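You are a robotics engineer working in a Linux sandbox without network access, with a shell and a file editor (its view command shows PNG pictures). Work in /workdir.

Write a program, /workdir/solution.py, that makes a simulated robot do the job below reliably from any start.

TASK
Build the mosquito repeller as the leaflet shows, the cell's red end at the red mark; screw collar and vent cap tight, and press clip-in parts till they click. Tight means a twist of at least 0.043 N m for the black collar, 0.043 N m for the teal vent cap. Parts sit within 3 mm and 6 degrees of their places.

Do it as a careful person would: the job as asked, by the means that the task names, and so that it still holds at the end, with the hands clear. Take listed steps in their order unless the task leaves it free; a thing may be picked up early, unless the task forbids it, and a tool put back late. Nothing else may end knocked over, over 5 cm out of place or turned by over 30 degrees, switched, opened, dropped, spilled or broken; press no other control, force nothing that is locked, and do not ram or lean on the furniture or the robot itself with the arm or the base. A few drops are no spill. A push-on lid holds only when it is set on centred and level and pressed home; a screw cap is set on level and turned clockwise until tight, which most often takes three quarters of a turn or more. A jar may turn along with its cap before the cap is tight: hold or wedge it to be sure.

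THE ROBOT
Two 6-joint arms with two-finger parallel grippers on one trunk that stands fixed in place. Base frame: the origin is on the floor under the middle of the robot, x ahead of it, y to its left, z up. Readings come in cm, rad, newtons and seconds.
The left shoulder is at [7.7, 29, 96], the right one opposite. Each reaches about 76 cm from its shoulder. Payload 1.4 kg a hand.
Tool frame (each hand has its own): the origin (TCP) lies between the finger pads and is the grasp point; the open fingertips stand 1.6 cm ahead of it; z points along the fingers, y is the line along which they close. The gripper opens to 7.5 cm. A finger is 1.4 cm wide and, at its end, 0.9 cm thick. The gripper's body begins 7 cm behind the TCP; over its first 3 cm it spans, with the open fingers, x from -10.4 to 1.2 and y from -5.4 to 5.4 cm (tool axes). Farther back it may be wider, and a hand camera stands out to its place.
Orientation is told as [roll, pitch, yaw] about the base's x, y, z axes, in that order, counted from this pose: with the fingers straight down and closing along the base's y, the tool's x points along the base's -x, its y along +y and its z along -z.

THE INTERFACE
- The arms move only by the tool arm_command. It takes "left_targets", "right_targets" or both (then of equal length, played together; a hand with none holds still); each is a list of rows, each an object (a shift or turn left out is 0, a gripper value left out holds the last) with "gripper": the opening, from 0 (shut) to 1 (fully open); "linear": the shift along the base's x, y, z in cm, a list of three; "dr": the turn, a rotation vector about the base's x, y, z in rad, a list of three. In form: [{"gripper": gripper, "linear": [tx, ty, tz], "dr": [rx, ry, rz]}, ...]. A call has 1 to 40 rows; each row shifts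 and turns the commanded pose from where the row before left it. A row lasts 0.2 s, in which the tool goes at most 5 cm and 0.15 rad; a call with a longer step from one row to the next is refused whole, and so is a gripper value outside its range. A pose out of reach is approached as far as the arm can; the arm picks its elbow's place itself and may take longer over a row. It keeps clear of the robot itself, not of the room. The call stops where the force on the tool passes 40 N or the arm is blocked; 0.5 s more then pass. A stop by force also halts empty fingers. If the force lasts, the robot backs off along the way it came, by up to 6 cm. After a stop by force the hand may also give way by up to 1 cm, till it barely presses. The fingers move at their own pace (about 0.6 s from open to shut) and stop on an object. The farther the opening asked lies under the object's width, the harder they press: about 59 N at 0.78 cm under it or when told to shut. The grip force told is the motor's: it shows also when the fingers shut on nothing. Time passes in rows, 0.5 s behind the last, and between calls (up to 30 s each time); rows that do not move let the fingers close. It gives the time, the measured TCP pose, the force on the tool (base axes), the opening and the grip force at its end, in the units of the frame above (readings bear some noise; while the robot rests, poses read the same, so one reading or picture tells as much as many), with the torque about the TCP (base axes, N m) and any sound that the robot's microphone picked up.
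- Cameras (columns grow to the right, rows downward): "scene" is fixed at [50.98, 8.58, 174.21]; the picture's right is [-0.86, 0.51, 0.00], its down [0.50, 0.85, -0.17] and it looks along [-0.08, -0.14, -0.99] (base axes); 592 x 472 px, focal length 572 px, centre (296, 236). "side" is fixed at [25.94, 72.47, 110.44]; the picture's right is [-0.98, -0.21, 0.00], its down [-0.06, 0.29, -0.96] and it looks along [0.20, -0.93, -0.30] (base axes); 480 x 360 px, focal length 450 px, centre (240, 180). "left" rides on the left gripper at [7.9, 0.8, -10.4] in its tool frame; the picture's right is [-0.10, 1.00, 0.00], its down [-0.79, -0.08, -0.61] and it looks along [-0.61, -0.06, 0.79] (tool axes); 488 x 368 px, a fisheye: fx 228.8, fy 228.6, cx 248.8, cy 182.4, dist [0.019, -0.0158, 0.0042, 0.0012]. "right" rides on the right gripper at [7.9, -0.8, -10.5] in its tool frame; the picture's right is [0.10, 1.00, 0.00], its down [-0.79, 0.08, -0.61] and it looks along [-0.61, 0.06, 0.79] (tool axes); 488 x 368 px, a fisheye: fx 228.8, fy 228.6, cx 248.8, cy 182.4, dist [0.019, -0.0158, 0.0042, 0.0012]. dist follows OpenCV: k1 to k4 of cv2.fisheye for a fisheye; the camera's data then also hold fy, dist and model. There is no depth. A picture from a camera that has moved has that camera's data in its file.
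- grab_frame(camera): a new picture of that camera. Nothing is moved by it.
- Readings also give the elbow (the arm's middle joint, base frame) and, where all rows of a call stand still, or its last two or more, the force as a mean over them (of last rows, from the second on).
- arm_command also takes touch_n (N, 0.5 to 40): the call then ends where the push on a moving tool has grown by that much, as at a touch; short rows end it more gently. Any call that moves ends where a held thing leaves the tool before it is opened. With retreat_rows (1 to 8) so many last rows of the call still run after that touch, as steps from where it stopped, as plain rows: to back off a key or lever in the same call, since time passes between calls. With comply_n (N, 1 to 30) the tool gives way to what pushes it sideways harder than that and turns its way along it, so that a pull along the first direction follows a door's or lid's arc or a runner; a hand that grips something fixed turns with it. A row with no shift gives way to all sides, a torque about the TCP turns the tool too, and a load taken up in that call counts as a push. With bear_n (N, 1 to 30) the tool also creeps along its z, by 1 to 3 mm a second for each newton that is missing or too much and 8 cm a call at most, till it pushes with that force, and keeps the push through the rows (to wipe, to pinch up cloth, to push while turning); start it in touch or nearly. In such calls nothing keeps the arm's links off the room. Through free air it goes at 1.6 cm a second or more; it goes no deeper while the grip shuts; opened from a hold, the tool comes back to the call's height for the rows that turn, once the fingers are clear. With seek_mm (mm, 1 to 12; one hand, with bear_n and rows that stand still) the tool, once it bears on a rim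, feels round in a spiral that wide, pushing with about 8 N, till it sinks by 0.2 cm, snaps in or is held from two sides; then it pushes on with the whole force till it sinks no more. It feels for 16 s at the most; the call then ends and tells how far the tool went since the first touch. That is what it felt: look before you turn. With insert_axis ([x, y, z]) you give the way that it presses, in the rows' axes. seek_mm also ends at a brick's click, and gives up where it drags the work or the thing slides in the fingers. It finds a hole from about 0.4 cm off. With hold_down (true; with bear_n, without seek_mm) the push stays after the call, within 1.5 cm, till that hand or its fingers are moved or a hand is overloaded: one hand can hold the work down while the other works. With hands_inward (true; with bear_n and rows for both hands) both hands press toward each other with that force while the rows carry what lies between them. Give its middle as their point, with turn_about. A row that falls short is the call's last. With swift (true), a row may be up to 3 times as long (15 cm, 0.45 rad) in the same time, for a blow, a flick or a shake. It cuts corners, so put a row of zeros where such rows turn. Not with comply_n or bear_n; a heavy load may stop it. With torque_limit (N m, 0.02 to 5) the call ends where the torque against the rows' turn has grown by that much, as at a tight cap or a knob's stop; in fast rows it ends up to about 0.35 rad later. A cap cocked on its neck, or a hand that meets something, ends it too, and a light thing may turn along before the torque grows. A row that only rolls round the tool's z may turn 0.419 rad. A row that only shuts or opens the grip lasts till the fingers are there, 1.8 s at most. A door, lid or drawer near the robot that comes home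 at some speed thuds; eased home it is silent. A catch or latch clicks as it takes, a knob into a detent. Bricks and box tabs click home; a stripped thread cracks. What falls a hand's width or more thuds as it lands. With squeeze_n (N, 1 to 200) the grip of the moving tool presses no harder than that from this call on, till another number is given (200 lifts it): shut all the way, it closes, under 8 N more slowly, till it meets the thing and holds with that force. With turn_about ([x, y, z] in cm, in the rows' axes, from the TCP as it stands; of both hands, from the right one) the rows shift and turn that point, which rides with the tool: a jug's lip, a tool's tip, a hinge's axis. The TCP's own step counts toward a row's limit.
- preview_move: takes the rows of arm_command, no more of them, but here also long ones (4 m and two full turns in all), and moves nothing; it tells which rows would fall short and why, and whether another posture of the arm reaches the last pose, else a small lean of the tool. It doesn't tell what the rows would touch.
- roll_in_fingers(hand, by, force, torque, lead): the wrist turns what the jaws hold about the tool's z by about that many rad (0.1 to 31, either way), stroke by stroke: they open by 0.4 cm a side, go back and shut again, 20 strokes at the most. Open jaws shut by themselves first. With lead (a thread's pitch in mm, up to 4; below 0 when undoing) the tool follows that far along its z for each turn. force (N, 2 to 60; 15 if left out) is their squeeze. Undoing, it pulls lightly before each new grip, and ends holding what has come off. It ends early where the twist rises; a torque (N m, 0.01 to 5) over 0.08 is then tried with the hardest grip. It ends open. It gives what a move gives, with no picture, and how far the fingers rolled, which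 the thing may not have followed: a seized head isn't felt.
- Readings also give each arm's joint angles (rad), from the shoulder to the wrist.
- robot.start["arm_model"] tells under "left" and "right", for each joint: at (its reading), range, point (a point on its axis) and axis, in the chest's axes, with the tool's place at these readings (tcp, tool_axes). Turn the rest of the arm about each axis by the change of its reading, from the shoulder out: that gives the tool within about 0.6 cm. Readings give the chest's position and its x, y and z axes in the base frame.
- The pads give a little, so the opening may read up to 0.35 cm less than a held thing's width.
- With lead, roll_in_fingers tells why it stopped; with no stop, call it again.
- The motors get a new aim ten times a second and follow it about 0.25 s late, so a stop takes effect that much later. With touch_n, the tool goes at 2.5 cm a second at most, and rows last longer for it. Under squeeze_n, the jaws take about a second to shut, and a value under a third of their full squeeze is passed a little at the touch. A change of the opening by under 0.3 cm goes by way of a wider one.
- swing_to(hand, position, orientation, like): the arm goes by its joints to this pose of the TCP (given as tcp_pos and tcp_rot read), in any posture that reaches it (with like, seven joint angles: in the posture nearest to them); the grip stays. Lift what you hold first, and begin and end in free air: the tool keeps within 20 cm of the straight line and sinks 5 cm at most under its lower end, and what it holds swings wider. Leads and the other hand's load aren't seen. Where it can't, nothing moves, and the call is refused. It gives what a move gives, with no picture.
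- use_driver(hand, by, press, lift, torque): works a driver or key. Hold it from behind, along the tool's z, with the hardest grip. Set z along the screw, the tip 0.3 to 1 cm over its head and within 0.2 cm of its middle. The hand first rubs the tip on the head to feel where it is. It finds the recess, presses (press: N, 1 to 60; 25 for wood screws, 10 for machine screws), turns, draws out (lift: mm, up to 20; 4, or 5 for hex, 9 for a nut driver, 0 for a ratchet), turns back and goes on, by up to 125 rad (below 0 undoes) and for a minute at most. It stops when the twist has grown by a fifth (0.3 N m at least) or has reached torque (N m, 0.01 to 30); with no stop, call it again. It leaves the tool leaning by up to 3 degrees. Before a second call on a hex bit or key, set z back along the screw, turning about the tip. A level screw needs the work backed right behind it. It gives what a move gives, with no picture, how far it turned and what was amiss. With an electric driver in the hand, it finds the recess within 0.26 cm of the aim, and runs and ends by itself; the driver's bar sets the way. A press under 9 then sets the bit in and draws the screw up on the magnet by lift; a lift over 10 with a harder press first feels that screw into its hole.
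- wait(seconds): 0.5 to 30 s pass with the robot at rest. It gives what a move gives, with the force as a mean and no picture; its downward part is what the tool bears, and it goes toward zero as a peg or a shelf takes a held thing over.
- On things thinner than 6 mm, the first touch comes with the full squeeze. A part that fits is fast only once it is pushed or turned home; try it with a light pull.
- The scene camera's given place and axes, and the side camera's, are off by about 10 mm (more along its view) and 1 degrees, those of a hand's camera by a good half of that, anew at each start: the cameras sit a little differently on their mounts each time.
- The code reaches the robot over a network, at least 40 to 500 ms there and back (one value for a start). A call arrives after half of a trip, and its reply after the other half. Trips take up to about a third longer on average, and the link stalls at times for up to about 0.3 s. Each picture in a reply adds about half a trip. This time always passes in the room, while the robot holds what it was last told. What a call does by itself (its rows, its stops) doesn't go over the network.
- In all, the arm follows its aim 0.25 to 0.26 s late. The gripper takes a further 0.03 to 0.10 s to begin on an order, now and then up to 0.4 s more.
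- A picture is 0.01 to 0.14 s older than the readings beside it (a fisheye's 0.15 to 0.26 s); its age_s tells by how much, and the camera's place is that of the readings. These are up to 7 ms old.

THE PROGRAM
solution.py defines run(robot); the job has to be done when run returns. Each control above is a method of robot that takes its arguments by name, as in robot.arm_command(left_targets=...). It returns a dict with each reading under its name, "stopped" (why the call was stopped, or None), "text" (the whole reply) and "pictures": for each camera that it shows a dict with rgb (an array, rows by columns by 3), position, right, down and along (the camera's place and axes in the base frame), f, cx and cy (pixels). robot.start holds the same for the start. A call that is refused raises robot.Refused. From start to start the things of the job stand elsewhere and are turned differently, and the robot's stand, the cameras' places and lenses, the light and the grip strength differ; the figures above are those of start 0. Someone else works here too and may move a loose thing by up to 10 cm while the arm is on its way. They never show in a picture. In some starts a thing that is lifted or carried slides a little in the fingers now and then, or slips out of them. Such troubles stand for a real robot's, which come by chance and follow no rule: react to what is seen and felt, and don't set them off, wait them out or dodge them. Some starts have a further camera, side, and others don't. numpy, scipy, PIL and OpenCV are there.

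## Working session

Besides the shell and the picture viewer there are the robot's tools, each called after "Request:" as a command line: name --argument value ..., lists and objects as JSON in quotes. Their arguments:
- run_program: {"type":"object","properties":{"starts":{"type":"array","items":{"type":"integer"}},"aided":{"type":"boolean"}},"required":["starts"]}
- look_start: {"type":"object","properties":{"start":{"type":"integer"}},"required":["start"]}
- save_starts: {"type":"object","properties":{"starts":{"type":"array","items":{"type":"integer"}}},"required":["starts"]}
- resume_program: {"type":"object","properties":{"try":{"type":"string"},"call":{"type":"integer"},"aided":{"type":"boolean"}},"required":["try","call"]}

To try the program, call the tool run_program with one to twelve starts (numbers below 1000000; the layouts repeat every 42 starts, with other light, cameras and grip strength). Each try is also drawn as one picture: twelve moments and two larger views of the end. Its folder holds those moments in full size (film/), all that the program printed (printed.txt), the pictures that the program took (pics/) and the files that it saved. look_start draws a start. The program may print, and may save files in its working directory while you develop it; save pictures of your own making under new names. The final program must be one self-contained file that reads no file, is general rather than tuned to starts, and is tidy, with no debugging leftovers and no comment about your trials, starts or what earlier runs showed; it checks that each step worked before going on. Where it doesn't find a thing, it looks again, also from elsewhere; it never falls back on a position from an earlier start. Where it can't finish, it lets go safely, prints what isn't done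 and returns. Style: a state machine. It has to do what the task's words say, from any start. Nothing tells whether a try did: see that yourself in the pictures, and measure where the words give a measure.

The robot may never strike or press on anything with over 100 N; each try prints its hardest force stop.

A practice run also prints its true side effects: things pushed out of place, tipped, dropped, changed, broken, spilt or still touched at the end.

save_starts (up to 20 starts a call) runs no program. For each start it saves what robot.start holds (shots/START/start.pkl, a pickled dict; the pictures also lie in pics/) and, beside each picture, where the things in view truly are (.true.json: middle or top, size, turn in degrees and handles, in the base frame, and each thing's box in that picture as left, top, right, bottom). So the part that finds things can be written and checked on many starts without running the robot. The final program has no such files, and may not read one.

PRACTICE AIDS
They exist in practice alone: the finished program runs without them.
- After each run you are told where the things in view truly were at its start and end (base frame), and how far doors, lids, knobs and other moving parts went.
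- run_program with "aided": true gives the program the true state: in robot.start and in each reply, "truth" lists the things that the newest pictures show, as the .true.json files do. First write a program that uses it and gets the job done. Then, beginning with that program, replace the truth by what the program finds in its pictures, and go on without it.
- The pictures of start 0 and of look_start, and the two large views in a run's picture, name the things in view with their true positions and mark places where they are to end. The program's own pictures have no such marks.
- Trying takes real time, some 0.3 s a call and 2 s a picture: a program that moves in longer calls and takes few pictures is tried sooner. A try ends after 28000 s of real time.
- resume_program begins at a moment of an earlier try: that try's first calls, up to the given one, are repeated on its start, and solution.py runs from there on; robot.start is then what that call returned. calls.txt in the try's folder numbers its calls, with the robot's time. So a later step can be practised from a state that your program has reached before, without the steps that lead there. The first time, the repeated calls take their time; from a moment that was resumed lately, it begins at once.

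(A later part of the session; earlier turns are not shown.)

```bash
cd /workdir; cat src/j_bench.py
```

```text
# ---------------------------------------------------------------- what is where

LYING_STILL = spread(0.15, 0.15, 0.005, 0.001, 0.001, 0.03)
SEATED = spread(0.04, 0.04, 0.03, 0.006, 0.006, 0.01)
SURVEY = {"right": [((-2, -8), 0), ((-1, -20), -0.6), ((-2, -2), 0.5), ((1, -16), 0.4)],
          "left": [((-2, 8), 0), ((-3, 26), 0.3), ((-2, 2), -0.4), ((1, 22), -0.7)]}
FOUND, SURE = 0.4, 0.75


class Bench:
    """The things on the table, as the hands' cameras have seen them. The pad fixes the frame."""

    def __init__(self, robot):
        self.hands = [Hand(robot, name) for name in ("left", "right")]
        self.things, self.lost, self.views = {"trunk": Thing("trunk", np.eye(4))}, {}, []
        views = [hand.view_of(robot.start["pictures"][hand.name]) for hand in self.hands]
        self.place_pad(views + [View(robot.start["pictures"]["scene"])])
        self.lost, self.sought = {name: None for name in PARTS}, set()

    def place_pad(self, views):
        grid = table_grid((25, -35), (65, 20), 1)
        maps = [pad_evidence(view, shifted(np.tile(view.T, (grid.size // 3, 1, 1)), -grid.reshape(-1, 3)), 1.6) for view in views]
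        total = sum(cv2.dilate(m.reshape(grid.shape[:2]), np.ones((5, 5))) for m in maps)
        self.pad = self.things["pad"] = Thing("pad", pose(t=grid.reshape(-1, 3)[cv2.GaussianBlur(total, (0, 0), 1.5).argmax()]))
        self.things["leaflet"] = Thing("leaflet", pose(about(1, -0.94), (12.8, 9.5, 0)), base=self.pad)

    @property
    def scene(self):
        return list(self.things.values())

    def relief(self, *without):
        """The heights to keep above; where a lost part may be, that is its own height."""
        things, blanket = [thing for thing in self.scene if thing.name not in without], 0
        for name, place in self.lost.items():
            height = np.ptp(SHAPES[name].corners[:, 2]) + PAD_TOP
            if place is None:
                blanket = max(blanket, min(height, 9))
            else:
                things.append(Thing("area", pose(t=(*place[:2], TABLE)), shape=Shape(WOOD, 9).drum(13, 0, height)))
        return Relief(things, blanket)

    def use(self, hand):
        """Gets the other hand out of the way."""
        for other in self.hands:
            if other is not hand:
                other.park(self.relief())

    def place(self, found):
        """Notes where a part is; what is fitted to it goes along."""
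        self.lost.pop(found.name, None)
        self.sought.discard(found.name)
        for thing in self.scene:
            if thing.base and thing.base.name == found.name:
                thing.base = found
        self.things[found.name] = found

    def lose(self, name):
        self.lost[name] = self.things.pop(name).middle

    def look(self, hand, name=None):
        """Takes a picture and fits the camera, the held part and the things in view to it.

        Returns the view; the named part gets a rating of how well it was seen.
        """
        view = hand.snap()
        if hand.held:
            hand.check_grip(view)
            view = view.without([Thing(hand.held.name, view.T @ inverse(hand.mount) @ hand.held.T)], 5)
        expected, prior, scene = view.T, view.cov, self.scene
        near = [thing for thing in scene if thing.name in PARTS and norm(thing.middle - view.eye) < 32
                and view.shows(view.project(apply(thing.T, thing.shape.corners))).mean() > 0.2]
        located = hand.locate(view, [self.pad, *near], scene)
        if name in self.things:
            target = self.things[name].base or self.things[name]
            target.cov = target.cov + spread(0.3, 0.3, 0, 0, 0, 0.05)
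            group = [thing for thing in scene if target in (thing, thing.base)]
            start = nudged(target.T, best_nudge(view, group, scene, target.T[:3, 3], target.cov))
            adjust([view], group, [target], scene, FINE[1:], [start])
        if located:
            loose = [thing for thing in scene if thing.name in PARTS and not thing.base and any(thing in (t, t.base) for t in near)]
            for thing in loose:
                thing.cov = LYING_STILL.copy() if thing.level else thing.cov + spread(*[0.1] * 3, *[0.02] * 3)
            start, view.T = view.T, expected
            adjust([view], [self.pad, *near], [view, *loose], scene, (3, 2, 2), [start])
            hand.cal.learn(view.sensitivity, prior, gap(view.T, expected), view.cov + spread(*[0.02] * 3, *[0.001] * 3))
            self.balance(hand, view)
            self.views = [*self.views[-11:], view]
        if name in self.things:
            self.things[name].rating = rating(self.things[name], [view], scene)
        return view

    def measure(self, name, view):
        """A fitted part as the view shows it, and how far that is from its place."""
        home, scene = self.things[name], self.scene
        pivot = lever(home.T[:3, 3] - home.middle)
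        seen = Thing(name, home.T, pivot @ spread(0.04, 0.04, 0.3, 0.04, 0.04, 0.01) @ pivot.T)
        searched = Thing(name, home.T, seen.cov)
        adjust([view], [seen], [seen], scene, FINE[2:])
        adjust([view], [searched], [searched], scene, FINE[2:], [nudged(home.T, best_nudge(view, [home], scene, home.T[:3, 3], seen.cov))])
        seen.rating, searched.rating = (rating(thing, [view], scene) for thing in (seen, searched))
        best = searched if searched.rating > seen.rating + 0.15 else seen
        return best, norm(apply(best.T, home.shape.corners) - apply(home.T, home.shape.corners), axis=1).max()

    def check_around(self, view, point, needed=None):
        """Gives up the places of loose parts near a point that the view does not confirm."""
        strays = {needed} if needed and self.things[needed].rating < FOUND and not self.things[needed].base else set()
        for thing in self.scene:
            if thing.name in PARTS and not thing.base and norm(thing.middle[:2] - point[:2]) < 20:
                shown = view.skin(thing, self.scene)[2].sum()
                if shown > max(40, 0.4 * view.skin(thing, [], masked=False)[2].sum()) and rating(thing, [view], self.scene) < 0.1:
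                    strays.add(thing.name)
        for name in strays:
            self.lose(name)
        if strays:
            self.views = [view]
            raise Trouble("no longer in its place: " + ", ".join(PARTS[name].title for name in strays))

    def balance(self, hand, view):
        """Takes the pad's colour as the camera's grey."""
        uv = view.skin(self.pad, self.scene)[0]
        if len(uv) > 300 and len(hand.whites) < 6:
            hand.whites.append(np.median(view.sample(uv), 0))
            hand.white[:] = np.median(hand.whites, 0)
            for old in self.views:
                old.maps.pop("colours", None)

    def look_at(self, hand, point, distance, **where):
        relief = self.relief()
        T, cost = hand.vantage(point, distance, relief, **where)
        if cost < 100:
            self.use(hand)
            hand.travel(T, relief)
            self.look(hand)

    def nearest_hand(self, point):
        return min(self.hands, key=lambda hand: norm(point - hand.chain.base) + 15 * bool(hand.held))

    def search(self, name, grid):
        """Looks for a part in the recent views and keeps it if it is found."""
        found, foot = [], self.things.get("foot")
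        for platform in (self.pad, foot) if self.views else ():
            if platform is self.pad or foot and name != "foot" and over(foot, grid, -1).any() and not (found and found[0].rating > FOUND):
                found = sorted(found + Search(name, self.views, self.scene, platform).run(grid), key=lambda thing: -thing.rating)
        if found and found[0].rating > FOUND:
            self.place(found[0])
        elif name in self.things:
            self.lose(name)
        return found[0] if found else None

    def survey(self, turn=0.0):
        """Looks over the whole table and searches it for the parts that are lost."""
        self.views, centre = [], self.pad.T[:3, 3]
        for hand in reversed(self.hands):
            for offset, bearing in SURVEY[hand.name]:
                self.look_at(hand, centre + [*offset, 0], 33, bearing=bearing + turn)
        grid, guesses = table_grid(centre[:2] - [16, 34], centre[:2] + [13, 42], 0.4), {}
        for name in [name for name in PARTS if name in self.lost]:
            guesses[name] = self.search(name, grid)
        for name, guess in guesses.items():
            if name in self.lost and guess:
                self.lost[name] = guess.middle

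    def inspect(self, name, point, reach, distance, turn=0.0):
        """Looks at a place from two sides, and searches it for a part."""
        hand = self.nearest_hand(point)
        self.views = []
        for bearing, slant in ((-0.6, 0.45), (0.6, 0.7)):
            self.look_at(hand, point, distance, bearing=bearing + wrap(turn, 1.5), slant=slant)
        return self.search(name, table_grid(point[:2] - reach, point[:2] + reach, 0.3))

    def find_lost(self, turn, needed):
        """Looks for lost parts around where they were, and for those that are needed now all over the table."""
        for name, place in list(self.lost.items()):
            if place is not None and (name in needed or name not in self.sought):
                self.sought.add(name)
                self.inspect(name, place, 13, 27, turn)
        if set(needed) & set(self.lost):
            self.survey(wrap(turn + 0.3, 1.2))
```

```bash
cd /workdir; cat src/k_job.py; cat dev/devrun.py dev/stub.py dev/lib.py
```

```text
# ---------------------------------------------------------------- the job

MOST_TROUBLES, MOST_GRIPS = 8, 12       # for each part
SQUEEZE = 40
TIGHT = 0.043                           # N m
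SLIPPING_TWIST = 3.7 * TIGHT            # the fingers slip on a screwed part at about this twist
FINGER_FRICTION = 0.73
SINK_PER_RAD = 0.05


class Job:
    """The state machine. Each state is a method that returns the next state."""

    def __init__(self, robot):
        self.bench, self.refusal = Bench(robot), robot.Refused
        self.todo, self.leg, self.foot_slides = list(STEPS), None, 0
        self.begin_part()

    def begin_part(self):
        self.troubles, self.grips, self.shunned = 0, 0, []
        self.turn, self.ledges, self.pecks = 0, [], 0
        self.engaged = self.tight = False

    def run(self):
        state = self.survey
        while state:
            state = self.step(state)

    def step(self, state):
        try:
            return state()
        except (Trouble, self.refusal, np.linalg.LinAlgError) as trouble:
            print(trouble)
            self.troubles += 1
            if state == self.finish:
                return None
            return self.recover if self.troubles < MOST_TROUBLES + 4 else self.finish

    @property
    def name(self):
        return self.todo[0]

    @property
    def part(self):
        return PARTS[self.name]

    @property
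    def hand(self):
        return self.leg.hand

    @property
    def holding(self):
        return bool(self.leg and self.hand.held)

    @property
    def tip(self):
        """The point of the held part that has to find its way in (tool frame)."""
        return self.hand.held.middle if self.name == "cell" else self.hand.held.T[:3, 3]

    @property
    def clicked(self):
        heard = self.hand.heard
        return max(heard.rfind("snap"), heard.rfind("click")) > heard.rfind("pop")

    @property
    def seat(self):
        return seat_poses(self.name, self.bench.things[self.part.carrier])[self.turn]

    def over_seat(self, height):
        """The tool pose that holds the part this far above its seat."""
        return shifted(self.seat, height * EZ) @ inverse(self.hand.held.T)

    def offset(self):
        return apply(self.hand.tool, self.tip) - apply(self.over_seat(0), self.tip)

    def widest_opening(self, T, relief):
        openings = np.minimum(self.leg.width + np.array([2.4, 1.6, 1.1, 0.7, 0.5]), Arm.OPEN)
        return next((opening for opening in openings if relief.close_room(T, self.leg.width, opening + 0.3) > 0), openings[-1])

    def goal_costs(self, goals, relief):
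        """How badly each of some poses suits the part as it is held."""
        tools = goals @ inverse(self.hand.held.T)
        joints, reach = self.hand.cal.solve(tools)
        reach = np.minimum(reach, self.hand.cal.solve(shifted(tools, 3 * EZ))[1])
        room = relief.close_room(tools, self.leg.width, self.leg.width + 1.0)
        cost = 10 * np.maximum(0.3 - reach, 0) + 100 * (reach < 0.02) + 5 * np.maximum(0.2 - room, 0)
        return cost + 4 * tools[:, 2, 1] ** 2 + 2 * (1 + tools[:, 2, 2]) + 0.3 * np.abs(joints[:, 5])

    def hover(self, T, opening=None, name=None):
        """Goes above a tool pose and makes sure that everything around it is still in its place."""
        relief = self.bench.relief()
        self.bench.use(self.hand)
        self.hand.travel(self.hand.clear_above(T, relief, opening or self.hand.width), relief, opening)
        self.bench.check_around(self.bench.look(self.hand, name), T[:3, 3], name)

    def withdraw(self, hand):
        hand.slide(hand.clear_above(hand.tool, self.bench.relief(), hand.width))

    def close_on(self, name):
        """Takes the leg's grip on a part and returns the part's pose in the tool frame."""
        bench, hand, leg, thing = self.bench, self.hand, self.leg, self.bench.things[name]
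        planned = squared_up(name, thing.T)

        def grasp(back=0.0):
            T = aligned(name, thing.T, planned) @ leg.grip
            return shifted(T, back * unit(EZ - T[2, 1] * T[:3, 1]))

        self.hover(grasp(2), self.widest_opening(grasp(), bench.relief(*{name} - {"foot"})), name)
        self.shunned.append((hand, grasp()))
        if abs(grasp()[2, 1]) > 0.1:
            hand.slide(grasp(2))
        hand.slide(grasp(0.5))
        bench.look(hand, name)
        hand.settle(grasp(), FINGERTIP * EZ, within=0.08, height=0.08, tilt=0.02)
        before = inverse(hand.tool) @ thing.T
        hand.grip(0, squeeze_n=SQUEEZE)
        if not (0.5 * leg.width if leg.goals is None else leg.width - 0.37) < hand.width < leg.width + 0.2:
            raise Trouble(f"the fingers missed the {PARTS[name].title}")
        self.shunned.pop()
        return before

    # States: finding and picking up.

    def survey(self):
        self.bench.survey()
        return self.locate

    def locate(self):
        bench = self.bench
        if self.troubles >= MOST_TROUBLES or self.grips > MOST_GRIPS:
            return self.put_aside if self.holding else self.finish
        bench.find_lost(0.3 * self.troubles, needed=("foot", self.name))
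        for name in ("foot", self.name):
            if name in bench.lost:
                raise Trouble(f"the {PARTS[name].title} is nowhere to be seen")
        if self.holding:
            return self.approach if self.leg.final else self.put_aside
        if "refill" in self.todo and self.foot_slides < 3:
            self.leg = better_place(bench)
            if self.leg:
                return self.slide_foot
        bench.inspect(self.name, bench.things[self.name].middle, 2, 19, 0.3 * self.troubles)
        if self.name in bench.lost:
            raise Trouble(f"the {self.part.title} is not where it was")
        return self.plan

    def slide_foot(self):
        bench, hand, foot = self.bench, self.hand, self.bench.things["foot"]
        self.foot_slides += 1
        shift = self.leg.goals[:3, 3] - foot.T[:3, 3]
        held = self.close_on("foot")
        hand.slide(shifted(hand.tool, shift), 0.6, free=False)
        hand.relax()
        foot.T = shifted(foot.T, (hand.tool @ held - foot.T)[:3, 3] * [1, 1, 0])
        foot.cov = RESTING
        hand.open_to(hand.opening)
        self.withdraw(hand)
        bench.inspect("foot", foot.middle, 2, 25)
        return self.locate

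    def plan(self):
        self.grips += 1
        name, bench, shunned = self.name, self.bench, self.shunned
        self.leg = (Planner(name, bench).first_leg(shunned) or Planner(name, bench, bold=True).first_leg(shunned)
                    or freeing_leg(name, bench, shunned))
        if not self.leg:
            raise Trouble(f"no grip takes the {self.part.title} to its place")
        return self.pick

    def pick(self):
        hand, leg = self.hand, self.leg
        before = self.close_on(self.name)
        hand.take(self.name, before if leg.goals is None else gripped(self.name, before))
        del self.bench.things[self.name]
        hand.slide(shifted(hand.tool, 2 * EZ), 0.6)
        if leg.goals is None:
            return self.put_aside
        return self.approach if leg.final else self.set_down

    def put_aside(self):
        """Picks free spots for the held part, so that it can be gripped anew. A freed part keeps its attitude."""
        planner, T = Planner(self.name, self.bench), self.hand.tool @ self.hand.held.T
        stops = planner.stops([T[:3, :3]] if self.leg.goals is None else planner.steady_rests(), T[:3, 3])[0]
        stops = stops[norm(stops[:, :2, 3] - T[:2, 3], axis=1) > 3]
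        if not len(stops):
            raise Trouble(f"there is no free spot for the {self.part.title}")
        self.leg.goals, self.leg.final = (stops[:, None] @ planner.turns()).reshape(-1, 4, 4), False
        return self.set_down

    def set_down(self):
        bench, hand, relief, shape = self.bench, self.hand, self.bench.relief(), SHAPES[self.name]
        goals, closing = self.leg.goals, hand.held.T[1, :3]
        middles, levels = goals[:, :3] @ [*shape.middle, 1], (goals[:, 2, :3] @ shape.corners.T).min(1) + goals[:, 2, 3]
        tilted = np.array([laid(shape, goals[:, :3, :3] @ rotation(slack * closing), middles, levels) for slack in (0, -SLACK, SLACK)])
        costs = np.array([self.goal_costs(poses, relief) + 0.7 * (k > 0) for k, poses in enumerate(tilted)])
        slack, k = np.unravel_index(costs.argmin(), costs.shape)
        self.hover(tilted[slack, k] @ inverse(hand.held.T))
        tool = tilted[slack, k] @ inverse(hand.held.T)
        hand.slide(shifted(tool, 0.4 * EZ))
        hand.settle(shifted(tool, 0.15 * EZ), FINGERTIP * EZ, within=0.3, height=0.08, tilt=0.02, tries=3)
        hand.dip(0.35, FINGERTIP * EZ)
        hand.relax()
        drift = (apply(hand.tool, hand.held.middle) - middles[k]) * [1, 1, 0]
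        bench.place(Thing(self.name, shifted(goals[k], drift), RESTING, level=True))
        hand.open_to(self.widest_opening(hand.tool, relief))
        self.withdraw(hand)
        return self.locate

    # States: fitting.

    def approach(self):
        seats = seat_poses(self.name, self.bench.things[self.part.carrier])
        self.turn = self.goal_costs(shifted(seats, self.part.spare * EZ), self.bench.relief()).argmin()
        self.hover(self.over_seat(0), name=self.part.carrier)
        self.ledges, self.pecks, self.hand.heard = list(self.part.ledges), 0, ""
        return self.align

    def align(self):
        bench, hand, ledge = self.bench, self.hand, self.ledges[0]
        if self.offset()[2] > ledge + 0.8:
            hand.slide(self.over_seat(ledge + 0.4), 0.6)
        aside = 0.03 * np.sqrt(max(self.pecks - 1, 0)) * about(2, 2.4 * self.pecks)[:, 0]
        for _ in range(3):
            bench.look(hand, self.part.carrier)
            if hand.settle(shifted(self.over_seat(ledge), aside), self.tip, within=0.035, height=0.07, above=0.15) < 0.12:
                break
        return self.insert

    def insert(self):
        """Dips the part past the next rim. Where it catches, the height of the touch tells how it is really held."""
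        bench, hand, part, ledge = self.bench, self.hand, self.part, self.ledges[0]
        self.engaged = part.fixing == SCREW and len(self.ledges) == 1
        hand.dip(part.throat + 0.3, self.tip)
        if not self.clicked:
            hand.push(4, self.tip)
        hand.relax()
        if not self.clicked:
            bench.look(hand, part.carrier)
        if self.engaged:
            return self.screw
        height, inside = self.offset()[2], ledge - part.throat
        if not self.clicked and height > inside:
            hand.correct_depth(np.clip(height, inside + 0.27, ledge - 0.03) - height)
            self.pecks += 1
            if self.pecks % 2 == 0:
                hand.seek(8)
        height = self.offset()[2]
        if self.clicked and height < 0.5:
            return self.release
        if height < inside:
            self.ledges = [lower for lower in self.ledges[1:] if lower < height + 0.1]
            return self.align if self.ledges else self.sink
        if self.pecks > 5:
            self.leg.final = self.name == "wick" and self.troubles % 3 < 2
            raise Trouble(f"the {part.title} does not find its way in")
        hand.nudge(np.eye(6)[1] * (ledge + 0.2 - height) / hand.slopes(self.tip)[2, 1], free=False)
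        return self.align

    def sink(self):
        hand, self.engaged = self.hand, True
        if self.part.fixing == SCREW:
            return self.screw
        if self.offset()[2] > self.part.spare + 0.4:
            hand.slide(self.over_seat(self.part.spare + 0.2), 0.4, free=False)
        hand.push(4, self.tip)
        return self.press if self.part.fixing == CLIP else self.release

    def press(self):
        for force in (8, 14, 20, 27):
            if not self.clicked:
                self.hand.push(force, self.tip)
        return self.release

    def turned(self, angle, height):
        """The tool pose after a clockwise turn about the seat's axis."""
        R, axis = about(2, -angle), self.seat[:3, 3]
        return pose(R, axis - R @ axis) @ self.over_seat(height)

    def stroke_ends(self):
        """How far the hand can turn back and on about the seat's axis."""
        angles = np.arange(-40, 41) / 10
        tools = self.turned(angles, 0.1)
        room = self.bench.relief().close_room(tools, self.leg.width, self.leg.width + 1.0, tight=True)
        blocked = angles[(self.hand.cal.solve(tools)[1] < 0.07) | (room < min(room[40], 0) - 0.1)]
        first, last = blocked[blocked < 0].max(initial=-4) + 0.1, blocked[blocked > 0].min(initial=4) - 0.1
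        if last - first < 0.4:
            raise Trouble(f"there is no room to turn the {self.part.title}")
        return first, last

    def screw(self):
        """Turns the part stroke by stroke, with a grip so light that the fingers slip once it is well past tight."""
        hand, width = self.hand, self.leg.width

        def arc(start, end, height, **options):
            angles = np.linspace(start, end, int(abs(end - start) / 0.12) + 2)[1:]
            heights = np.maximum(height - SINK_PER_RAD * np.maximum(angles - start, 0), 0)
            hand.follow([hand.cal.joints_for(self.turned(*at)) for at in zip(angles, heights)], **options)

        first, last = self.stroke_ends()
        angle, height, total = 0.0, np.clip(self.offset()[2] - 0.15, 0, self.part.ledges[-1]), 0.0
        idle, strained, shut = [], 0.0, False
        while strained < (1.5 if self.clicked else 4) and total < 25:
            if last - angle < 0.35:
                hand.relax()
                hand.grip(width + 0.9)
                arc(angle, first, height)
                hand.settle(self.turned(first, height), hand.held.middle, within=0.08, tries=2)
                angle, shut = first, False
            if not shut:
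                hand.grip(0, squeeze_n=100 * SLIPPING_TWIST / (FINGER_FRICTION * width))
                shut = True
                if abs(hand.width - width) > 0.3:
                    raise Trouble(f"the {self.part.title} is not between the fingers")
            step = (last - angle) / np.ceil((last - angle) / 1.2)
            arc(angle, angle + step, height, free=False, ease=False)
            angle, height, total = angle + step, max(height - SINK_PER_RAD * step, 0), total + step
            if hand.twist > np.median([hand.IDLE_TWIST, *idle]) + 1.3 * TIGHT:
                strained += step
            else:
                strained = max(strained - 0.5 * step, 0.0)
                idle += [hand.twist] * (not self.clicked)
        self.tight = total < 25
        return self.release

    def release(self):
        bench, hand = self.bench, self.hand
        hand.relax()
        carrier, self.engaged = bench.things[self.part.carrier], False
        base, opening = carrier.base or carrier, self.widest_opening(hand.tool, bench.relief())
        bench.place(Thing(self.name, inverse(base.T) @ self.seat, base=base))
        hand.open_to(opening)
        self.withdraw(hand)
        return self.check

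    def check(self):
        """A part is home if it clicked, or if it needs no click and is seen in its place."""
        bench, part = self.bench, self.part
        seen, error = bench.measure(self.name, bench.look(self.hand, self.name))
        in_place = seen.rating > FOUND and error < 0.3
        if {LOOSE: in_place, CLIP: self.clicked, SCREW: self.tight and (self.clicked or in_place)}[part.fixing]:
            self.todo.pop(0)
            self.begin_part()
            return self.locate if self.todo else self.finish
        print(f"the {part.title} is not home yet")
        self.troubles += 1
        if self.troubles >= MOST_TROUBLES:
            return self.finish
        if part.fixing == SCREW and error < 1.5:
            return self.grip_again
        bench.place(seen)
        if seen.rating > FOUND:
            return self.plan
        bench.lose(self.name)
        return self.locate

    def grip_again(self):
        """Goes back to a part that sits on its thread, where it must not be lifted."""
        hand, heard = self.hand, self.hand.heard
        hand.take(self.name, hand.taken)
        hand.heard, self.engaged = heard, True
        hand.travel(self.over_seat(0.3), self.bench.relief())
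        del self.bench.things[self.name]
        return self.screw

    # States: when something went wrong, and at the end.

    def recover(self):
        for hand in self.bench.hands:
            if hand.held and hand.emptied and not self.engaged:
                self.bench.lost[self.name], hand.held = apply(hand.tool, hand.held.middle), None
            if hand.held and (self.engaged or self.leg.final and self.clicked and self.offset()[2] < 0.5):
                return self.release
            if not hand.held and hand.width < hand.opening - 0.3:
                hand.open_to(hand.opening)
            self.withdraw(hand)
        fitted = self.bench.things.get(self.name)
        return self.check if fitted and fitted.base else self.locate

    def finish(self):
        if self.todo:
            print("Not done:", ", ".join(PARTS[name].title for name in self.todo))
        relief = self.bench.relief()
        if self.holding:
            hand = self.hand
            hand.slide(shifted(hand.tool, -max(relief.wide_room(hand.tool, hand.width, hand.load_points) - 0.2, 0) * EZ))
            hand.open_to(self.leg.width + 1)
        for hand in self.bench.hands:
            hand.park(relief)


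def run(robot):
    Job(robot).run()
"""dev wrapper: logging, checkpoints, picture records"""
import os,sys
os.environ['OMP_NUM_THREADS']=os.environ['OPENBLAS_NUM_THREADS']='1'
import lib,re,traceback,json
from lib import *
class Rob:
    def __init__(s,r,n=0): s.r=r;s.n=n;s.start=r.start;s.Refused=r.Refused;s.truth={};s.clock=0;s.note(r.start)
    def note(s,rep):
        s.clock=rep.get('clock',s.clock);s.last=rep
        t=rep.get('truth')
        if t:
            for x in (t['things'] if isinstance(t,dict) else t):
                if x['name'] in SHORT: s.truth[SHORT[x['name']]]=x
    def __getattr__(s,k):
        f=getattr(s.r,k)
        def g(**a):
            rep=f(**a);s.n+=k!='preview_move';s.note(rep);print(s.n,k,{x:y for x,y in a.items() if 'targets' not in x},*[l for l in rep['text'].splitlines() if not re.match('chest|(left|right)_(elbow|joint)|truth',l)],sep=' | ',file=CALLS,flush=True)
            extra=[l for l in rep['text'].splitlines() if re.search('sound|heard|click|thud|crack|short|reach|clear',l,re.I) and 'seek' not in a]
            if extra or rep.get('stopped'): P('   !!',(rep.get('stopped') or '').split('; the comm')[0],*extra)
            return rep
        return g
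def P(*a): print(*[f'{x:.2f}' if isinstance(x,(float,np.floating)) else x for x in a],file=LOG,flush=True)
QUIET=False;LIMIT=1500
MM=np.array([10,10,10,57.3,57.3,57.3])
def f1(v): return '['+' '.join('%.1f'%x for x in v)+']'
def record(view,things,tag,at,size):
    im=cv2.hconcat([closeup(view,at,size,240),closeup(view,at,size,240,things)]);cv2.imwrite(f'L{ROB.n:04d}_{tag}.png',im[...,::-1])
def closeup(v,X,size,n=260,things=()):
    z=unit(X-v.eye);r=unit(np.cross(z,EZ));dn=np.cross(z,r);a,b=np.meshgrid(*[np.linspace(-size,size,n)]*2)
    uv=v.project(X+a[...,None]*r+b[...,None]*dn).astype(np.float32);im=cv2.remap(v.image,uv,None,cv2.INTER_CUBIC)
    im=(255*np.clip(im/np.percentile(im,99.5),0,1)**.8).astype(np.uint8)
    for t in things:
        Q=v.contour(t,things)[0]-v.eye;Q=Q*(norm(X-v.eye)/(Q@z))[:,None]
        for p in Q: cv2.circle(im,tuple(np.round((np.array([p@r,p@dn])/size+1)/2*(n-1)*16).astype(int)),10,(255,0,255),-1,cv2.LINE_AA,4)
    return im
def true_rel(name,ref='foot'):
    t,f=ROB.truth.get(name),ROB.truth.get(ref)
    if not t or not f: return ''
    d=(np.array(t['centre'])-f['centre'])@about(2,np.radians(f['yaw']));return f"TRUE {name} rel {d[0]:.2f} {d[1]:.2f} z{t['foot_top_z'][0]-75:.1f}-{t['foot_top_z'][1]-75:.1f} t{t['tilt']} y{wrap(t['yaw']-f['yaw'],360):.0f}"
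_look=Bench.look
_snap=Hand.snap
def snap(hand):
    v=_snap(hand)
    if BENCH is not None:
        keep=BENCH.views;BENCH.views=[]
        Pk(open(f'K{ROB.n:04d}.pkl','wb')).dump((BENCH,hand.name,LOOKING,pack(ROB.last['pictures'][hand.name]),ROB.truth));BENCH.views=keep
    return v
Hand.snap=snap;BENCH=ROB=None
def replay(f):
    """bench, hand, name, truth; hand.snap gives the recorded picture"""
    b,h,name,pic,tr=Up(open(f,'rb')).load();hand=b.hands[h=='right'];pic=unpack(pic);hand.snap=lambda:hand.view_of(pic);return b,hand,name,tr
def look(b,hand,name=None):
    global BENCH,LOOKING
    BENCH,LOOKING=b,name
    e=hand.tool;t0=b.things[name].T if name in b.things else None;h0=hand.held.T if hand.held else None
    v=_look(b,hand,name);o=[f'  #{ROB.n} look {hand.name[0]}','' if b.views and b.views[-1] is v else 'NOLOC',f1(gap(hand.tool,e)*MM)]
    things=b.scene
    if name in b.things: t=b.things[name];o+=[name,t.rating,f1(gap(t.T,t0)*MM)];at,size=t.middle,min(t.shape.radius,4)+1
    if hand.held:
        o+=['held',hand.held.rating,f1(gap(hand.held.T,h0)*MM)];w=Thing(hand.held.name,v.T@inverse(hand.mount)@hand.held.T);things=things+[w];at,size=w.middle-.5*EZ,w.shape.radius+1
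    if name in b.things or hand.held:
        u=copy(v);u.free=hand.view_of(ROB.last['pictures'][hand.name]).free if 'pictures' in ROB.last and ROB.last['pictures'] else v.free;record(u,things,name or 'held',at,size)
    if not QUIET or 'NOLOC' in o: P(*o)
    return v
Bench.look=look
_search=Bench.search
def search(b,name,grid):
    t=_search(b,name,grid);tr=ROB.truth.get(name);e='';bad=False
    if t and tr and 'pad' in ROB.truth: e=f1((t.middle-b.pad.middle-tr['centre']+ROB.truth['pad']['centre'])*10)+f" tilt {np.degrees(np.arccos(np.clip(t.T[2,2],-1,1))):.0f}/{tr['tilt']} yaw {np.degrees(np.arctan2(t.T[1,0],t.T[0,0])):.0f}/{tr['yaw']}"
    if e: bad=norm(t.middle-b.pad.middle-tr['centre']+ROB.truth['pad']['centre'])>.3 or abs(np.degrees(np.arccos(np.clip(t.T[2,2],-1,1)))-tr['tilt'])>8 or (PARTS[name].turns and abs(wrap(np.degrees(np.arctan2(t.T[1,0],t.T[0,0]))-tr['yaw'],360/PARTS[name].turns))>6 and tr['tilt']<30)
    if not QUIET or not t or t.rating<.5 or bad: P('  search',name,t and t.rating,e)
    return t
Bench.search=search
_measure=Bench.measure
def measure(b,name,view):
    t,e=_measure(b,name,view);P('  seen',name,t.rating,'err',e,f1(gap(t.T,b.things[name].T)*MM));return t,e
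Bench.measure=measure
_follow=Arm.follow
def follow(h,path,opening=None,free=True,ease=True):
    _follow(h,path,opening,free,ease)
    if not ease: TW.append('%.2f'%h.twist+'*'*('snap' in h.heard))
Arm.follow=follow;TW=[]
_settle=Arm.settle
def settle(h,T,point=(0,0,0),**k):
    n=ROB.n;r=_settle(h,T,point,**k);ROB.settled=(ROB.n-n,f1(np.r_[apply(T,point)-apply(h.tool,point),gap(T,h.tool)[3:]]*MM));return r
Arm.settle=settle
lib.print=P
class Pk(pickle.Pickler):
    def persistent_id(s,o):
        if isinstance(o,Rob): return 'rob'
        if isinstance(o,Shape): return next((k for k,v in SHAPES.items() if v is o),None)
class Up(pickle.Unpickler):
    def find_class(s,m,n): return (ROB.Refused if ROB else Exception) if n=='Refused' else super().find_class(m,n)
    def persistent_load(s,k): return ROB if k=='rob' else SHAPES[k]
def checkpoint(job,state):
    import gzip
    b=job.bench;keep=b.views;b.views=[]
    try: Pk(open(f'ck{ROB.n:04d}.pkl','wb')).dump((job,state.__name__,ROB.n,ROB.truth))
    except Exception as e: os.remove(f'ck{ROB.n:04d}.pkl')
    b.views=keep
def begin(robot,resume=None):
    global LOG,CALLS,ROB
    LOG=open('log.txt','w');CALLS=open('replies.txt','w');ROB=Rob(robot)
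    if resume:
        job,state,ROB.n,ROB.truth=Up(open(resume,'rb')).load();return job,getattr(job,state)
    job=Job(ROB);return job,job.survey
def status(job):
    h=job.leg.hand;o=[]
    if h.held and job.leg.final and hasattr(job,'turn'):
        try: o+=[f1(job.offset()*10),'r%.1f/%.1f'%(job.bench.things[job.part.carrier].rating,h.held.rating)]
        except Exception: pass
    return o+[true_rel(job.name)[10+len(job.name):]]
def drive(job,state,until=None):
    while state:
        n=state.__name__;o=[]
        if n=='pick': o=[job.name,job.leg.hand.name,'final' if job.leg.final else 'free' if job.leg.goals is None else 'stop',f'tilt={np.degrees(np.arccos(-(squared_up(job.name,job.bench.things[job.name].T)@job.leg.grip)[2,2])):.0f}',job.leg.cost,f't={ROB.clock:.0f}']
        elif n in VERBOSE: o=status(job)
        if n not in('locate','plan','approach','set_down','align','sink','release') or not QUIET: P(f'{n.upper()} #{ROB.n}',*o)
        if TW: P('  twists',*TW);TW.clear()
        checkpoint(job,state)
        if ROB.n>LIMIT: P('LIMIT');return
        if until and until(job,state): return
        try: state=job.step(state) if hasattr(job,'step') else state()
        except Exception: P(traceback.format_exc()[-700:]);return
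VERBOSE=('align','insert','sink','press','screw','release','check')
_routine=Arm.routine
def routine(h,c,**a):
    t=ROB.clock;r=_routine(h,c,**a);P('  routine %.0fs'%(ROB.clock-t),*[l[:150] for l in r['text'].splitlines() if not re.match('clock|chest|left|right|truth|stopped|heard',l)]);return r
Arm.routine=routine
import sys
sys.path.insert(0,'/workdir/dev')
import devrun as D
from devrun import *
D.QUIET=True
def run(robot):
    job,state=begin(robot); drive(job,state)
import glob,pickle,os,sys,time
def source(skip=()): return ''.join(open(f).read() for f in sorted(glob.glob('/workdir/src/*.py')) if os.path.basename(f)[0] not in skip)
open("/tmp/_joined.py","w").write(source());exec(compile(source(),"/tmp/_joined.py","exec"))
np.set_printoptions(precision=2,suppress=True,linewidth=190)
NAMES=dict(foot='weighted heater foot',cell='green heater cell',refill='amber refill',wick='beige wick',cover='teal cell cover',holder='white wick holder',collar='black collar',shell='white heater shell',ring='brown heating ring',cap='teal vent cap',button='orange button cap',lens='green lamp lens',pad='grey parts pad')
SHORT={v:k for k,v in NAMES.items()}
def start_of(s): return pickle.load(open(f'/workdir/shots/{s}/start.pkl','rb'))
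def truth_of(s):
    import json
    return {SHORT[t['name']]:t for f in glob.glob(f'/workdir/shots/{s%42}/pics/*.true.json') for t in json.load(open(f))['things'] if t['name'] in SHORT}
def pack(p): return {**p,'rgb':cv2.imencode('.png',p['rgb'])[1]}
def unpack(p): return {**p,'rgb':cv2.imdecode(p['rgb'],1)}
def stream(f):
    with open(f,'rb') as h:
        while True:
            try: yield pickle.load(h)
            except EOFError: return
def tile(ims,cols):
    h=max(i.shape[0] for i in ims);w=max(i.shape[1] for i in ims)
    M=np.zeros((h*((len(ims)+cols-1)//cols),w*cols,3),np.uint8)
    for k,i in enumerate(ims): M[k//cols*h:k//cols*h+i.shape[0],k%cols*w:k%cols*w+i.shape[1]]=i
    return M
def save(f,im): cv2.imwrite('/workdir/v/'+f,im[...,::-1])
def draw(v,things,z=1,scene=None,at=None,size=None,gain=1,dots=True):
    im=np.clip(v.image*gain*(.6+.4*v.free[...,None]),0,255).astype(np.uint8);o=np.zeros(2)
    if at is not None: o=np.array(at)-size/2/z
    im=cv2.warpAffine(im,np.array([[z,0,-o[0]*z],[0,z,-o[1]*z]],float),(size,size) if size else (int(im.shape[1]*z),int(im.shape[0]*z)),flags=cv2.INTER_CUBIC)
    for t in things if dots else ():
        for u in v.contour(t,things if scene is None else scene)[1]: cv2.circle(im,tuple(np.round((u-o)*z*16).astype(int)),10,(255,0,255),-1,cv2.LINE_AA,4)
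    return im
class Fake:
    def __init__(s,st): s.start=st
```

View /workdir/start0/pics/000_side.png

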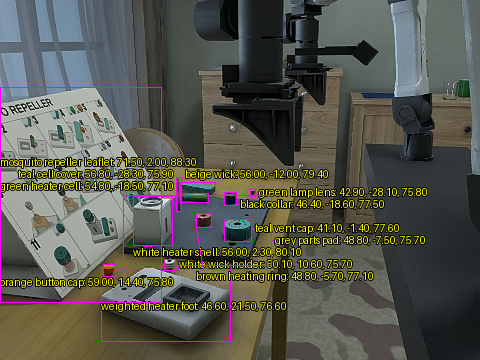

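```bash
cd /workdir; nproc; free -g; ls runs | tail -20; ls dev; cat dev/sheet.py dev/t25.py dev/t28.py dev/t29.py; du -sh runs; df -h . | tail -1
```

```text
2
               total        used        free      shared  buff/cache   available
Mem:               3           0           3           0           0           3
Swap:              0           0           0
019_start20
019_start36
019_start41
020_start20
020_start36
021_start20
021_start36
022_start36
023_start1
023_start19
023_start25
023_start3
023_start36
023_start9
024_start0
024_start12
024_start13
024_start16
024_start21
024_start7
__pycache__
ba.py
cam.py
col.npy
col.py
col2.py
data.py
devrun.py
exp1.py
exp2.py
fing.json
fing.py
kin.py
lg.sh
lib.py
lint.py
loc.py
models.py
par.json
rig.py
rp.py
sheet.py
stub.py
t1.py
t10.py
t11.py
t12.py
t13.py
t14.py
t15.py
t16.py
t17.py
t18.py
t19.py
t2.py
t20.py
t21.py
t22.py
t23.py
t24.py
t25.py
t26.py
t27.py
t28.py
t29.py
t3.py
t4.py
t5.py
t6.py
t7.py
t8.py
t9.py
vis.py
"""sheet.py 018_start36:12,14h 018_start1:5 -> v/a.png"""
import sys,glob,cv2,numpy as np
ims=[]
for arg in sys.argv[1:]:
  r,ns=arg.split(':');run=glob.glob('/workdir/runs/'+r+'*' if '_' not in r else '/workdir/runs/'+r)[0];fs=sorted(glob.glob(f'{run}/L*_*.png'))
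  for n in ns.split(','):
    half=n.endswith('h');n=int(n.rstrip('h'));f=min(fs,key=lambda f:abs(int(f.split('/L')[-1][:4])-n));im=cv2.imread(f);cv2.putText(im,f.split('/L')[-1][:-4],(3,14),0,.5,(0,255,255),1);ims+=[im[:,:240]]+([] if half else [im[:,240:]])
c=min(len(ims),4);ims+=[ims[0]*0]*(-len(ims)%c)
cv2.imwrite('/workdir/v/a.png',cv2.vconcat([cv2.hconcat(ims[k:k+c]) for k in range(0,len(ims),c)]))
"""estimate vs truth at insert checkpoints"""
import sys;sys.path.insert(0,'/workdir/dev')
from devrun import *
import devrun as D
rows={}
for f in sorted(glob.glob(f'/workdir/runs/{sys.argv[1]}*/ck*.pkl')):
    job,state,n,tr=Up(open(f,'rb')).load()
    if state!='insert' or job.name not in tr or 'foot' not in tr: continue
    h=job.hand;T=h.tool@h.held.T;foot=job.bench.things['foot']
    est=apply(T,h.held.shape.middle)-foot.middle;true=np.array(tr[job.name]['centre'])-tr['foot']['centre']
    true[2]=(true[2]+np.mean(tr[job.name]['foot_top_z'])-76.6)/2
    e=est-true;x=unit(h.tool[:3,0]*[1,1,0]);y=np.cross(x,EZ)
    away=unit((h.tool[:3,3]-h.chain.base)*[1,1,0])
    rows.setdefault(job.name,[]).append(f"{f.split('start')[1][:2].strip('/')}{h.name[0]}#{n} p{job.pecks} {e@x*10:.1f} {e@y*10:.1f} {e[2]*10:.1f} t{tr[job.name]['tilt']} yaw{np.degrees(np.arctan2(-x@np.cross(EZ,away),-x@away)):.0f}" if job.pecks<2 else None)
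for k,v in rows.items(): print(k,'|'.join(x for x in v if x))
"""free-tilt in-hand fits"""
import sys;sys.path.insert(0,'/workdir/dev')
from devrun import *
import devrun as D
ims=[]
for run in sys.argv[2].split(','):
  o=[]
  for f in sorted(glob.glob(f'/workdir/runs/023_start{run}/K*.pkl')):
    k=int(f[-8:-4]);b,h,name,tr=replay(f)
    if not h.held or h.held.name!=sys.argv[1] or name!='foot' or tr[h.held.name]['tilt']>12: continue
    v=h.snap();own=v.moved(h.mount);T=h.taken;sh=h.held.shape
    ray=unit(apply(T,sh.middle)-own.eye);cov=spread(0.01,0.04,0.01,0.1,0.1,0.002)
    for d,s in((np.cross(ray,EY),0.08),(ray,0.02)): cov[:3,:3]+=s*s*np.outer(d,d)
    piv=lever(T[:3,3]-apply(T,[0,0,1.1]));t=Thing(h.held.name,T,piv@cov@piv.T)
    adjust([own],[t],[t],[],FINE);g=gap(t.T,T)*MM
    o.append(f"{k}:t{tr[h.held.name]['tilt']} ({g[3]:.0f},{g[4]:.0f}) r{rating(t,[own],[]):.1f}")
    if str(k) in sys.argv[3:]: ims+=[closeup(own,t.middle,1.6,240),closeup(own,t.middle,1.6,240,[t])]
  print(run,*o)
if ims: save('a.png',tile(ims,4))
"""t29.py size name run:K ... : close-ups of a part with the model as fitted"""
import sys;sys.path.insert(0,'/workdir/dev')
from devrun import *
import devrun as D
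ims=[]
for a in sys.argv[1:]:
    n,run,k,size=a.split(':');fs=glob.glob(f'/workdir/runs/{run if "_" in run else "023_start"+run}/K*.pkl');f=min(fs,key=lambda f:abs(int(f[-8:-4])-int(k)))
    b,h,name,tr=replay(f);v=D._look(b,h,name)
    t=Thing(n,h.tool@h.held.T) if h.held and h.held.name==n else b.things[n]
    v.free=h.snap().free
    im=closeup(v,t.middle,float(size),240);cv2.putText(im,f'{n} {f[-8:-4]} t{tr[n]["tilt"]}',(3,14),0,.5,(255,255,0),1)
    ims+=[im,closeup(v,t.middle,float(size),240,[t])]
save('a.png',tile(ims,4))
2.0G	runs
/dev/vda        252G  3.5G   78G   5% /
```

```bash
cd /workdir; cp dev/stub.py solution.py; cut -c1-130 runs/023_start1/log.txt | head -120
```

```text
SURVEY #0
PICK #33 cell right stop tilt=1 5.34 t=82
PICK #59 cell left final tilt=0 1.81 t=136
INSERT #90 [0.8 -0.4 10.3] r1.2/0.7 2.08 -0.16 z2.4-4.5 t90 y0
CHECK #99 2.19 0.12 z1.3-3.5 t90 y0
  seen cell 1.01 err 0.38 [-0.5 -0.0 -1.6 -2.0 4.2 -0.1]
the heater cell is not home yet
PICK #101 cell left free tilt=nan 0.29 t=217
PUT_ASIDE #116
PICK #132 cell left stop tilt=50 9.62 t=277
PICK #161 cell left final tilt=0 1.85 t=342
INSERT #195 [1.1 -0.4 10.8] r1.2/0.8 2.15 0.03 z2.5-4.7 t91 y0
INSERT #225 [3.9 -1.0 11.5] r1.1/0.6 2.00 -0.66 z2.2-4.9 t85 y-1
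  routine 20s the left tool went since the first touch: [-0.09, 0.01, -0.22]
INSERT #250 [1.0 -0.6 11.0] r1.3/1.1 2.12 -0.06 z2.5-4.7 t90 y1
INSERT #269 [0.8 -0.1 10.1] r1.3/1.0 2.21 -0.10 z2.4-4.6 t90 y0
  routine 20s the left tool went since the first touch: [0.01, 0.03, 0.0]
INSERT #297 [0.4 -0.2 10.1] r1.3/1.1 2.15 0.03 z2.3-4.5 t90 y0
INSERT #321 [1.2 -0.3 10.2] r1.3/1.0 2.08 -0.16 z2.1-4.5 t92 y1
  routine 20s the left tool went since the first touch: [0.02, 0.04, 0.01]
the heater cell does not find its way in
RECOVER #328
PUT_ASIDE #330
PICK #347 cell left final tilt=0 2.13 t=741
INSERT #384 [1.4 -0.3 10.8] r1.2/0.8 2.15 0.03 z2.6-4.8 t90 y0
INSERT #397 [1.1 -0.5 10.7] r1.2/0.6 2.05 -0.25 z2.2-4.4 t90 y0
  routine 20s the left tool went since the first touch: [-0.09, 0.02, -0.32]
CHECK #408 2.08 -0.16 z1.3-4.4 t98 y1
  seen cell 0.59 err 0.32 [-0.7 0.1 0.7 -0.8 2.0 0.2]
the heater cell is not home yet
PICK #410 cell left free tilt=nan 0.18 t=872
PUT_ASIDE #425
PICK #443 cell left free tilt=0 0.07 t=939
PUT_ASIDE #457
PICK #475 cell right free tilt=nan 0.07 t=1006
PUT_ASIDE #486
PICK #502 cell left free tilt=nan 0.07 t=1063
PUT_ASIDE #513
PICK #529 cell left final tilt=0 1.64 t=1127
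INSERT #556 [1.0 -0.3 10.5] r1.2/0.8 2.12 -0.06 z2.4-4.7 t91 y0
CHECK #565 2.19 0.12 z1.5-3.3 t90 y0
  seen cell 1.05 err 0.36 [-0.4 -0.0 -1.6 -1.9 4.1 -0.1]
the heater cell is not home yet
PICK #567 cell left free tilt=nan 0.29 t=1201
PUT_ASIDE #581
PICK #598 cell left stop tilt=25 8.15 t=1264
   !! stopped in row 1 (left hand): the held thing left the tool
the left arm did not get through: stopped in row 1 (left hand): the held thing left the tool; the commanded pose is now the measur
RECOVER #612
FINISH #615
Not done: heater cell, cell cover, lamp lens, button cap, refill, wick holder, collar, wick, heater shell, heating ring, vent cap
```

```bash
cd /workdir; export OMP_NUM_THREADS=1; python3 dev/t25.py 023; cat dev/rp.py; grep -h "pop" runs/023_*/log.txt | cut -c1-100
```

```text
cell 1l#90 p0 1.2 1.0 -0.4 t90 yaw40|1l#195 p0 -1.0 0.1 -1.1 t91 yaw40|1l#225 p1 3.6 0.2 -0.2 t85 yaw40|1l#384 p0 -1.2 0.1 -2.1 t90 yaw40|1l#397 p1 1.8 1.2 1.7 t90 yaw40|1l#556 p0 0.0 0.6 -1.1 t91 yaw40|19r#61 p0 0.9 -0.4 0.5 t90 yaw-102|19r#142 p0 -0.6 0.1 -1.4 t90 yaw-102|25l#167 p0 -0.2 -0.1 -1.7 t89 yaw6|25l#197 p1 0.5 -0.6 -0.6 t90 yaw6|3l#159 p0 -0.3 -0.4 -1.1 t90 yaw-60|36l#93 p0 -0.5 0.0 -1.3 t91 yaw12|36l#108 p1 1.6 2.2 -0.5 t91 yaw13|9l#111 p0 -1.9 0.3 -1.2 t91 yaw69
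cover 19r#197 p0 -1.3 -0.3 -2.4 t1 yaw-102|19r#218 p1 -1.0 -0.9 -2.2 t1 yaw-102|25l#284 p0 -1.2 -0.2 -1.8 t1 yaw6|25l#300 p1 -0.9 -0.1 -1.8 t1 yaw6|3l#229 p0 -1.9 0.0 -2.2 t1 yaw-60|3l#246 p1 -2.1 -0.7 -2.2 t0 yaw-61|36l#179 p0 -0.2 0.9 -2.1 t1 yaw13|36l#194 p1 -0.2 1.2 -2.3 t1 yaw12|36l#231 p0 -1.5 0.4 -2.6 t0 yaw12|36l#243 p1 -1.1 0.7 -2.3 t0 yaw12|9l#188 p0 -1.0 0.6 -2.3 t1 yaw69
lens 19r#280 p0 1.2 0.3 -0.4 t0 yaw-6|25l#460 p0 -0.5 -2.5 -2.6 t9 yaw-65|25l#490 p1 0.1 0.2 -0.0 t9 yaw-65|3l#389 p0 -0.3 0.6 -0.5 t10 yaw33|3l#401 p1 1.2 -0.1 1.6 t10 yaw33|3l#507 p0 -0.4 -0.3 -2.5 t9 yaw25|3l#584 p0 3.5 -1.0 -0.9 t35 yaw14|3l#634 p0 6.6 -0.7 4.8 t7 yaw33|3l#653 p1 -0.2 0.5 0.4 t5 yaw33|36l#326 p0 1.2 3.5 1.6 t8 yaw51|36l#340 p1 -1.4 0.4 -0.0 t8 yaw52|9l#266 p0 -2.6 -0.3 -0.2 t8 yaw106|9l#282 p1 0.1 0.5 0.5 t8 yaw106
button 19l#318 p0 -0.3 -0.8 -1.3 t0 yaw-53|25l#529 p0 -1.4 0.2 -2.5 t2 yaw-56|25l#626 p0 -1.1 -0.2 -0.9 t6 yaw-55|3l#739 p0 -0.0 -0.6 -0.8 t6 yaw27|3l#757 p1 1.3 0.7 0.5 t6 yaw27|3l#793 p0 -2.9 -0.9 -3.7 t6 yaw21|3l#842 p0 1.3 -0.3 -0.3 t34 yaw20|3l#865 p1 4.2 -0.0 1.9 t34 yaw20|3l#1003 p0 -0.1 0.4 -4.1 t67 yaw33|3l#1014 p1 -0.1 0.4 -2.0 t67 yaw33|3l#1152 p0 2.0 1.2 0.7 t88 yaw31|3l#1166 p1 3.2 3.7 -0.1 t89 yaw32|36l#379 p0 -1.4 0.5 -1.0 t1 yaw52|36l#392 p1 -1.1 0.7 0.0 t0 yaw51|9l#484 p0 0.1 0.4 -2.0 t1 yaw-7|9l#498 p1 1.2 1.2 0.6 t1 yaw-7
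refill 19l#391 p0 0.1 -0.4 -0.7 t1 yaw-17|25l#681 p0 -1.4 -0.9 -0.6 t1 yaw-1|36l#472 p0 -1.0 0.8 0.3 t0 yaw23|9l#549 p0 -1.1 -0.0 -0.1 t1 yaw-108|9l#562 p1 0.9 -0.8 0.6 t0 yaw-107
holder 19l#437 p0 0.9 -0.4 0.2 t1 yaw-0|25l#723 p0 -0.7 -0.4 0.1 t1 yaw-50|36l#510 p0 -1.0 1.5 -1.1 t1 yaw-5|9l#614 p0 0.2 -0.1 0.2 t1 yaw9|9l#628 p1 0.3 1.1 -0.3 t1 yaw9
collar 19l#504 p0 0.3 -0.0 -0.5 t1 yaw19|19l#525 p0 -0.6 0.3 -0.7 t0 yaw19|25l#794 p0 -0.8 -0.7 -0.5 t1 yaw-35|25l#809 p0 -1.1 0.4 -0.8 t1 yaw-35|36l#556 p0 -2.1 0.7 -1.3 t1 yaw3|36l#573 p1 -0.7 1.0 -0.9 t1 yaw3|36l#584 p1 -1.3 0.6 -0.9 t1 yaw3|9l#703 p0 -0.3 0.2 -0.3 t0 yaw3|9l#721 p0 0.5 0.1 -0.4 t0 yaw3
wick 19l#627 p0 -2.3 0.1 -0.8 t0 yaw-4|19l#642 p1 -1.5 -0.2 -1.3 t0 yaw-4|36r#676 p0 -1.5 -0.7 0.4 t0 yaw115|36r#706 p1 -0.1 0.4 0.7 t0 yaw115|9l#840 p0 -2.3 0.4 -0.8 t1 yaw2|9l#862 p1 -2.7 0.5 -1.7 t0 yaw2|9l#1016 p0 0.5 -0.6 -2.4 t1 yaw-109|9l#1035 p1 0.1 -1.4 -1.3 t1 yaw-108
shell 19l#742 p0 1.0 -1.0 0.6 t0 yaw-17|19l#755 p0 0.5 0.1 0.3 t0 yaw-17|36l#758 p0 0.0 0.0 -0.8 t1 yaw112|36l#773 p0 0.4 -0.0 -1.0 t1 yaw112|9l#1084 p0 0.3 0.2 0.5 t1 yaw-20|9l#1098 p0 0.3 0.2 0.6 t1 yaw-20
ring 36l#820 p0 0.5 -0.6 0.5 t0 yaw67|36l#841 p0 0.3 -0.4 0.4 t0 yaw68|36l#892 p0 2.4 -0.4 3.3 t1 yaw-68|36l#913 p0 2.3 1.5 2.2 t1 yaw-68|36l#935 p1 -1.7 0.3 -2.4 t0 yaw-68|36l#976 p0 2.2 0.2 2.5 t1 yaw-68|36l#997 p0 2.6 1.0 2.5 t0 yaw-68|36l#1027 p1 3.5 0.3 2.9 t0 yaw-68|36l#1280 p0 0.4 0.6 0.3 t1 yaw-29|36l#1309 p0 0.5 1.2 0.2 t1 yaw-28|36l#1422 p0 -1.1 0.0 2.0 t1 yaw61|36l#1441 p0 -0.1 -0.4 1.6 t2 yaw61|36l#1452 p1 0.5 -0.8 1.7 t2 yaw61|9l#1209 p0 0.9 1.2 1.9 t1 yaw48|9l#1230 p0 0.7 0.3 1.7 t1 yaw48|9l#1249 p1 1.5 0.7 3.6 t1 yaw47|9l#1330 p0 2.4 -0.4 3.4 t2 yaw-65|9l#1352 p0 3.2 -1.2 3.0 t1 yaw-65|9l#1374 p1 -1.3 -1.1 -2.7 t1 yaw-66
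cap 9l#1419 p0 1.5 0.7 0.4 t2 yaw1
"""rp.py RUN hand a-b c-d : compact replies"""
import re,sys
run,h=sys.argv[1:3];rs=[range(int(a),int(b)+1) for a,b in (x.split('-') for x in sys.argv[3:])]
for l in open(f'/workdir/runs/{run}/replies.txt'):
    p=l.strip().split(' | ');n=int(p[0])
    if any(n in r for r in rs):
        print(n,p[1][:5],p[2][:70] if p[1] not in('swing_to','wait','grab_frame') and p[2]!='{}' else '',*[x.replace(h+'_','').strip()[:130] for x in p[3:] if x.startswith(h+'_') and not re.search('rot|grasp',x) or not re.match('left|right|clock|stopped: None',x)])
   !!  heard: pop
   !!  heard: pop
   !!  heard: snap, pop
   !!  heard: pop
   !!  heard: snap, pop
   !!  heard: pop
   !!  heard: pop
   !!  heard: pop
   !!  heard: pop
```

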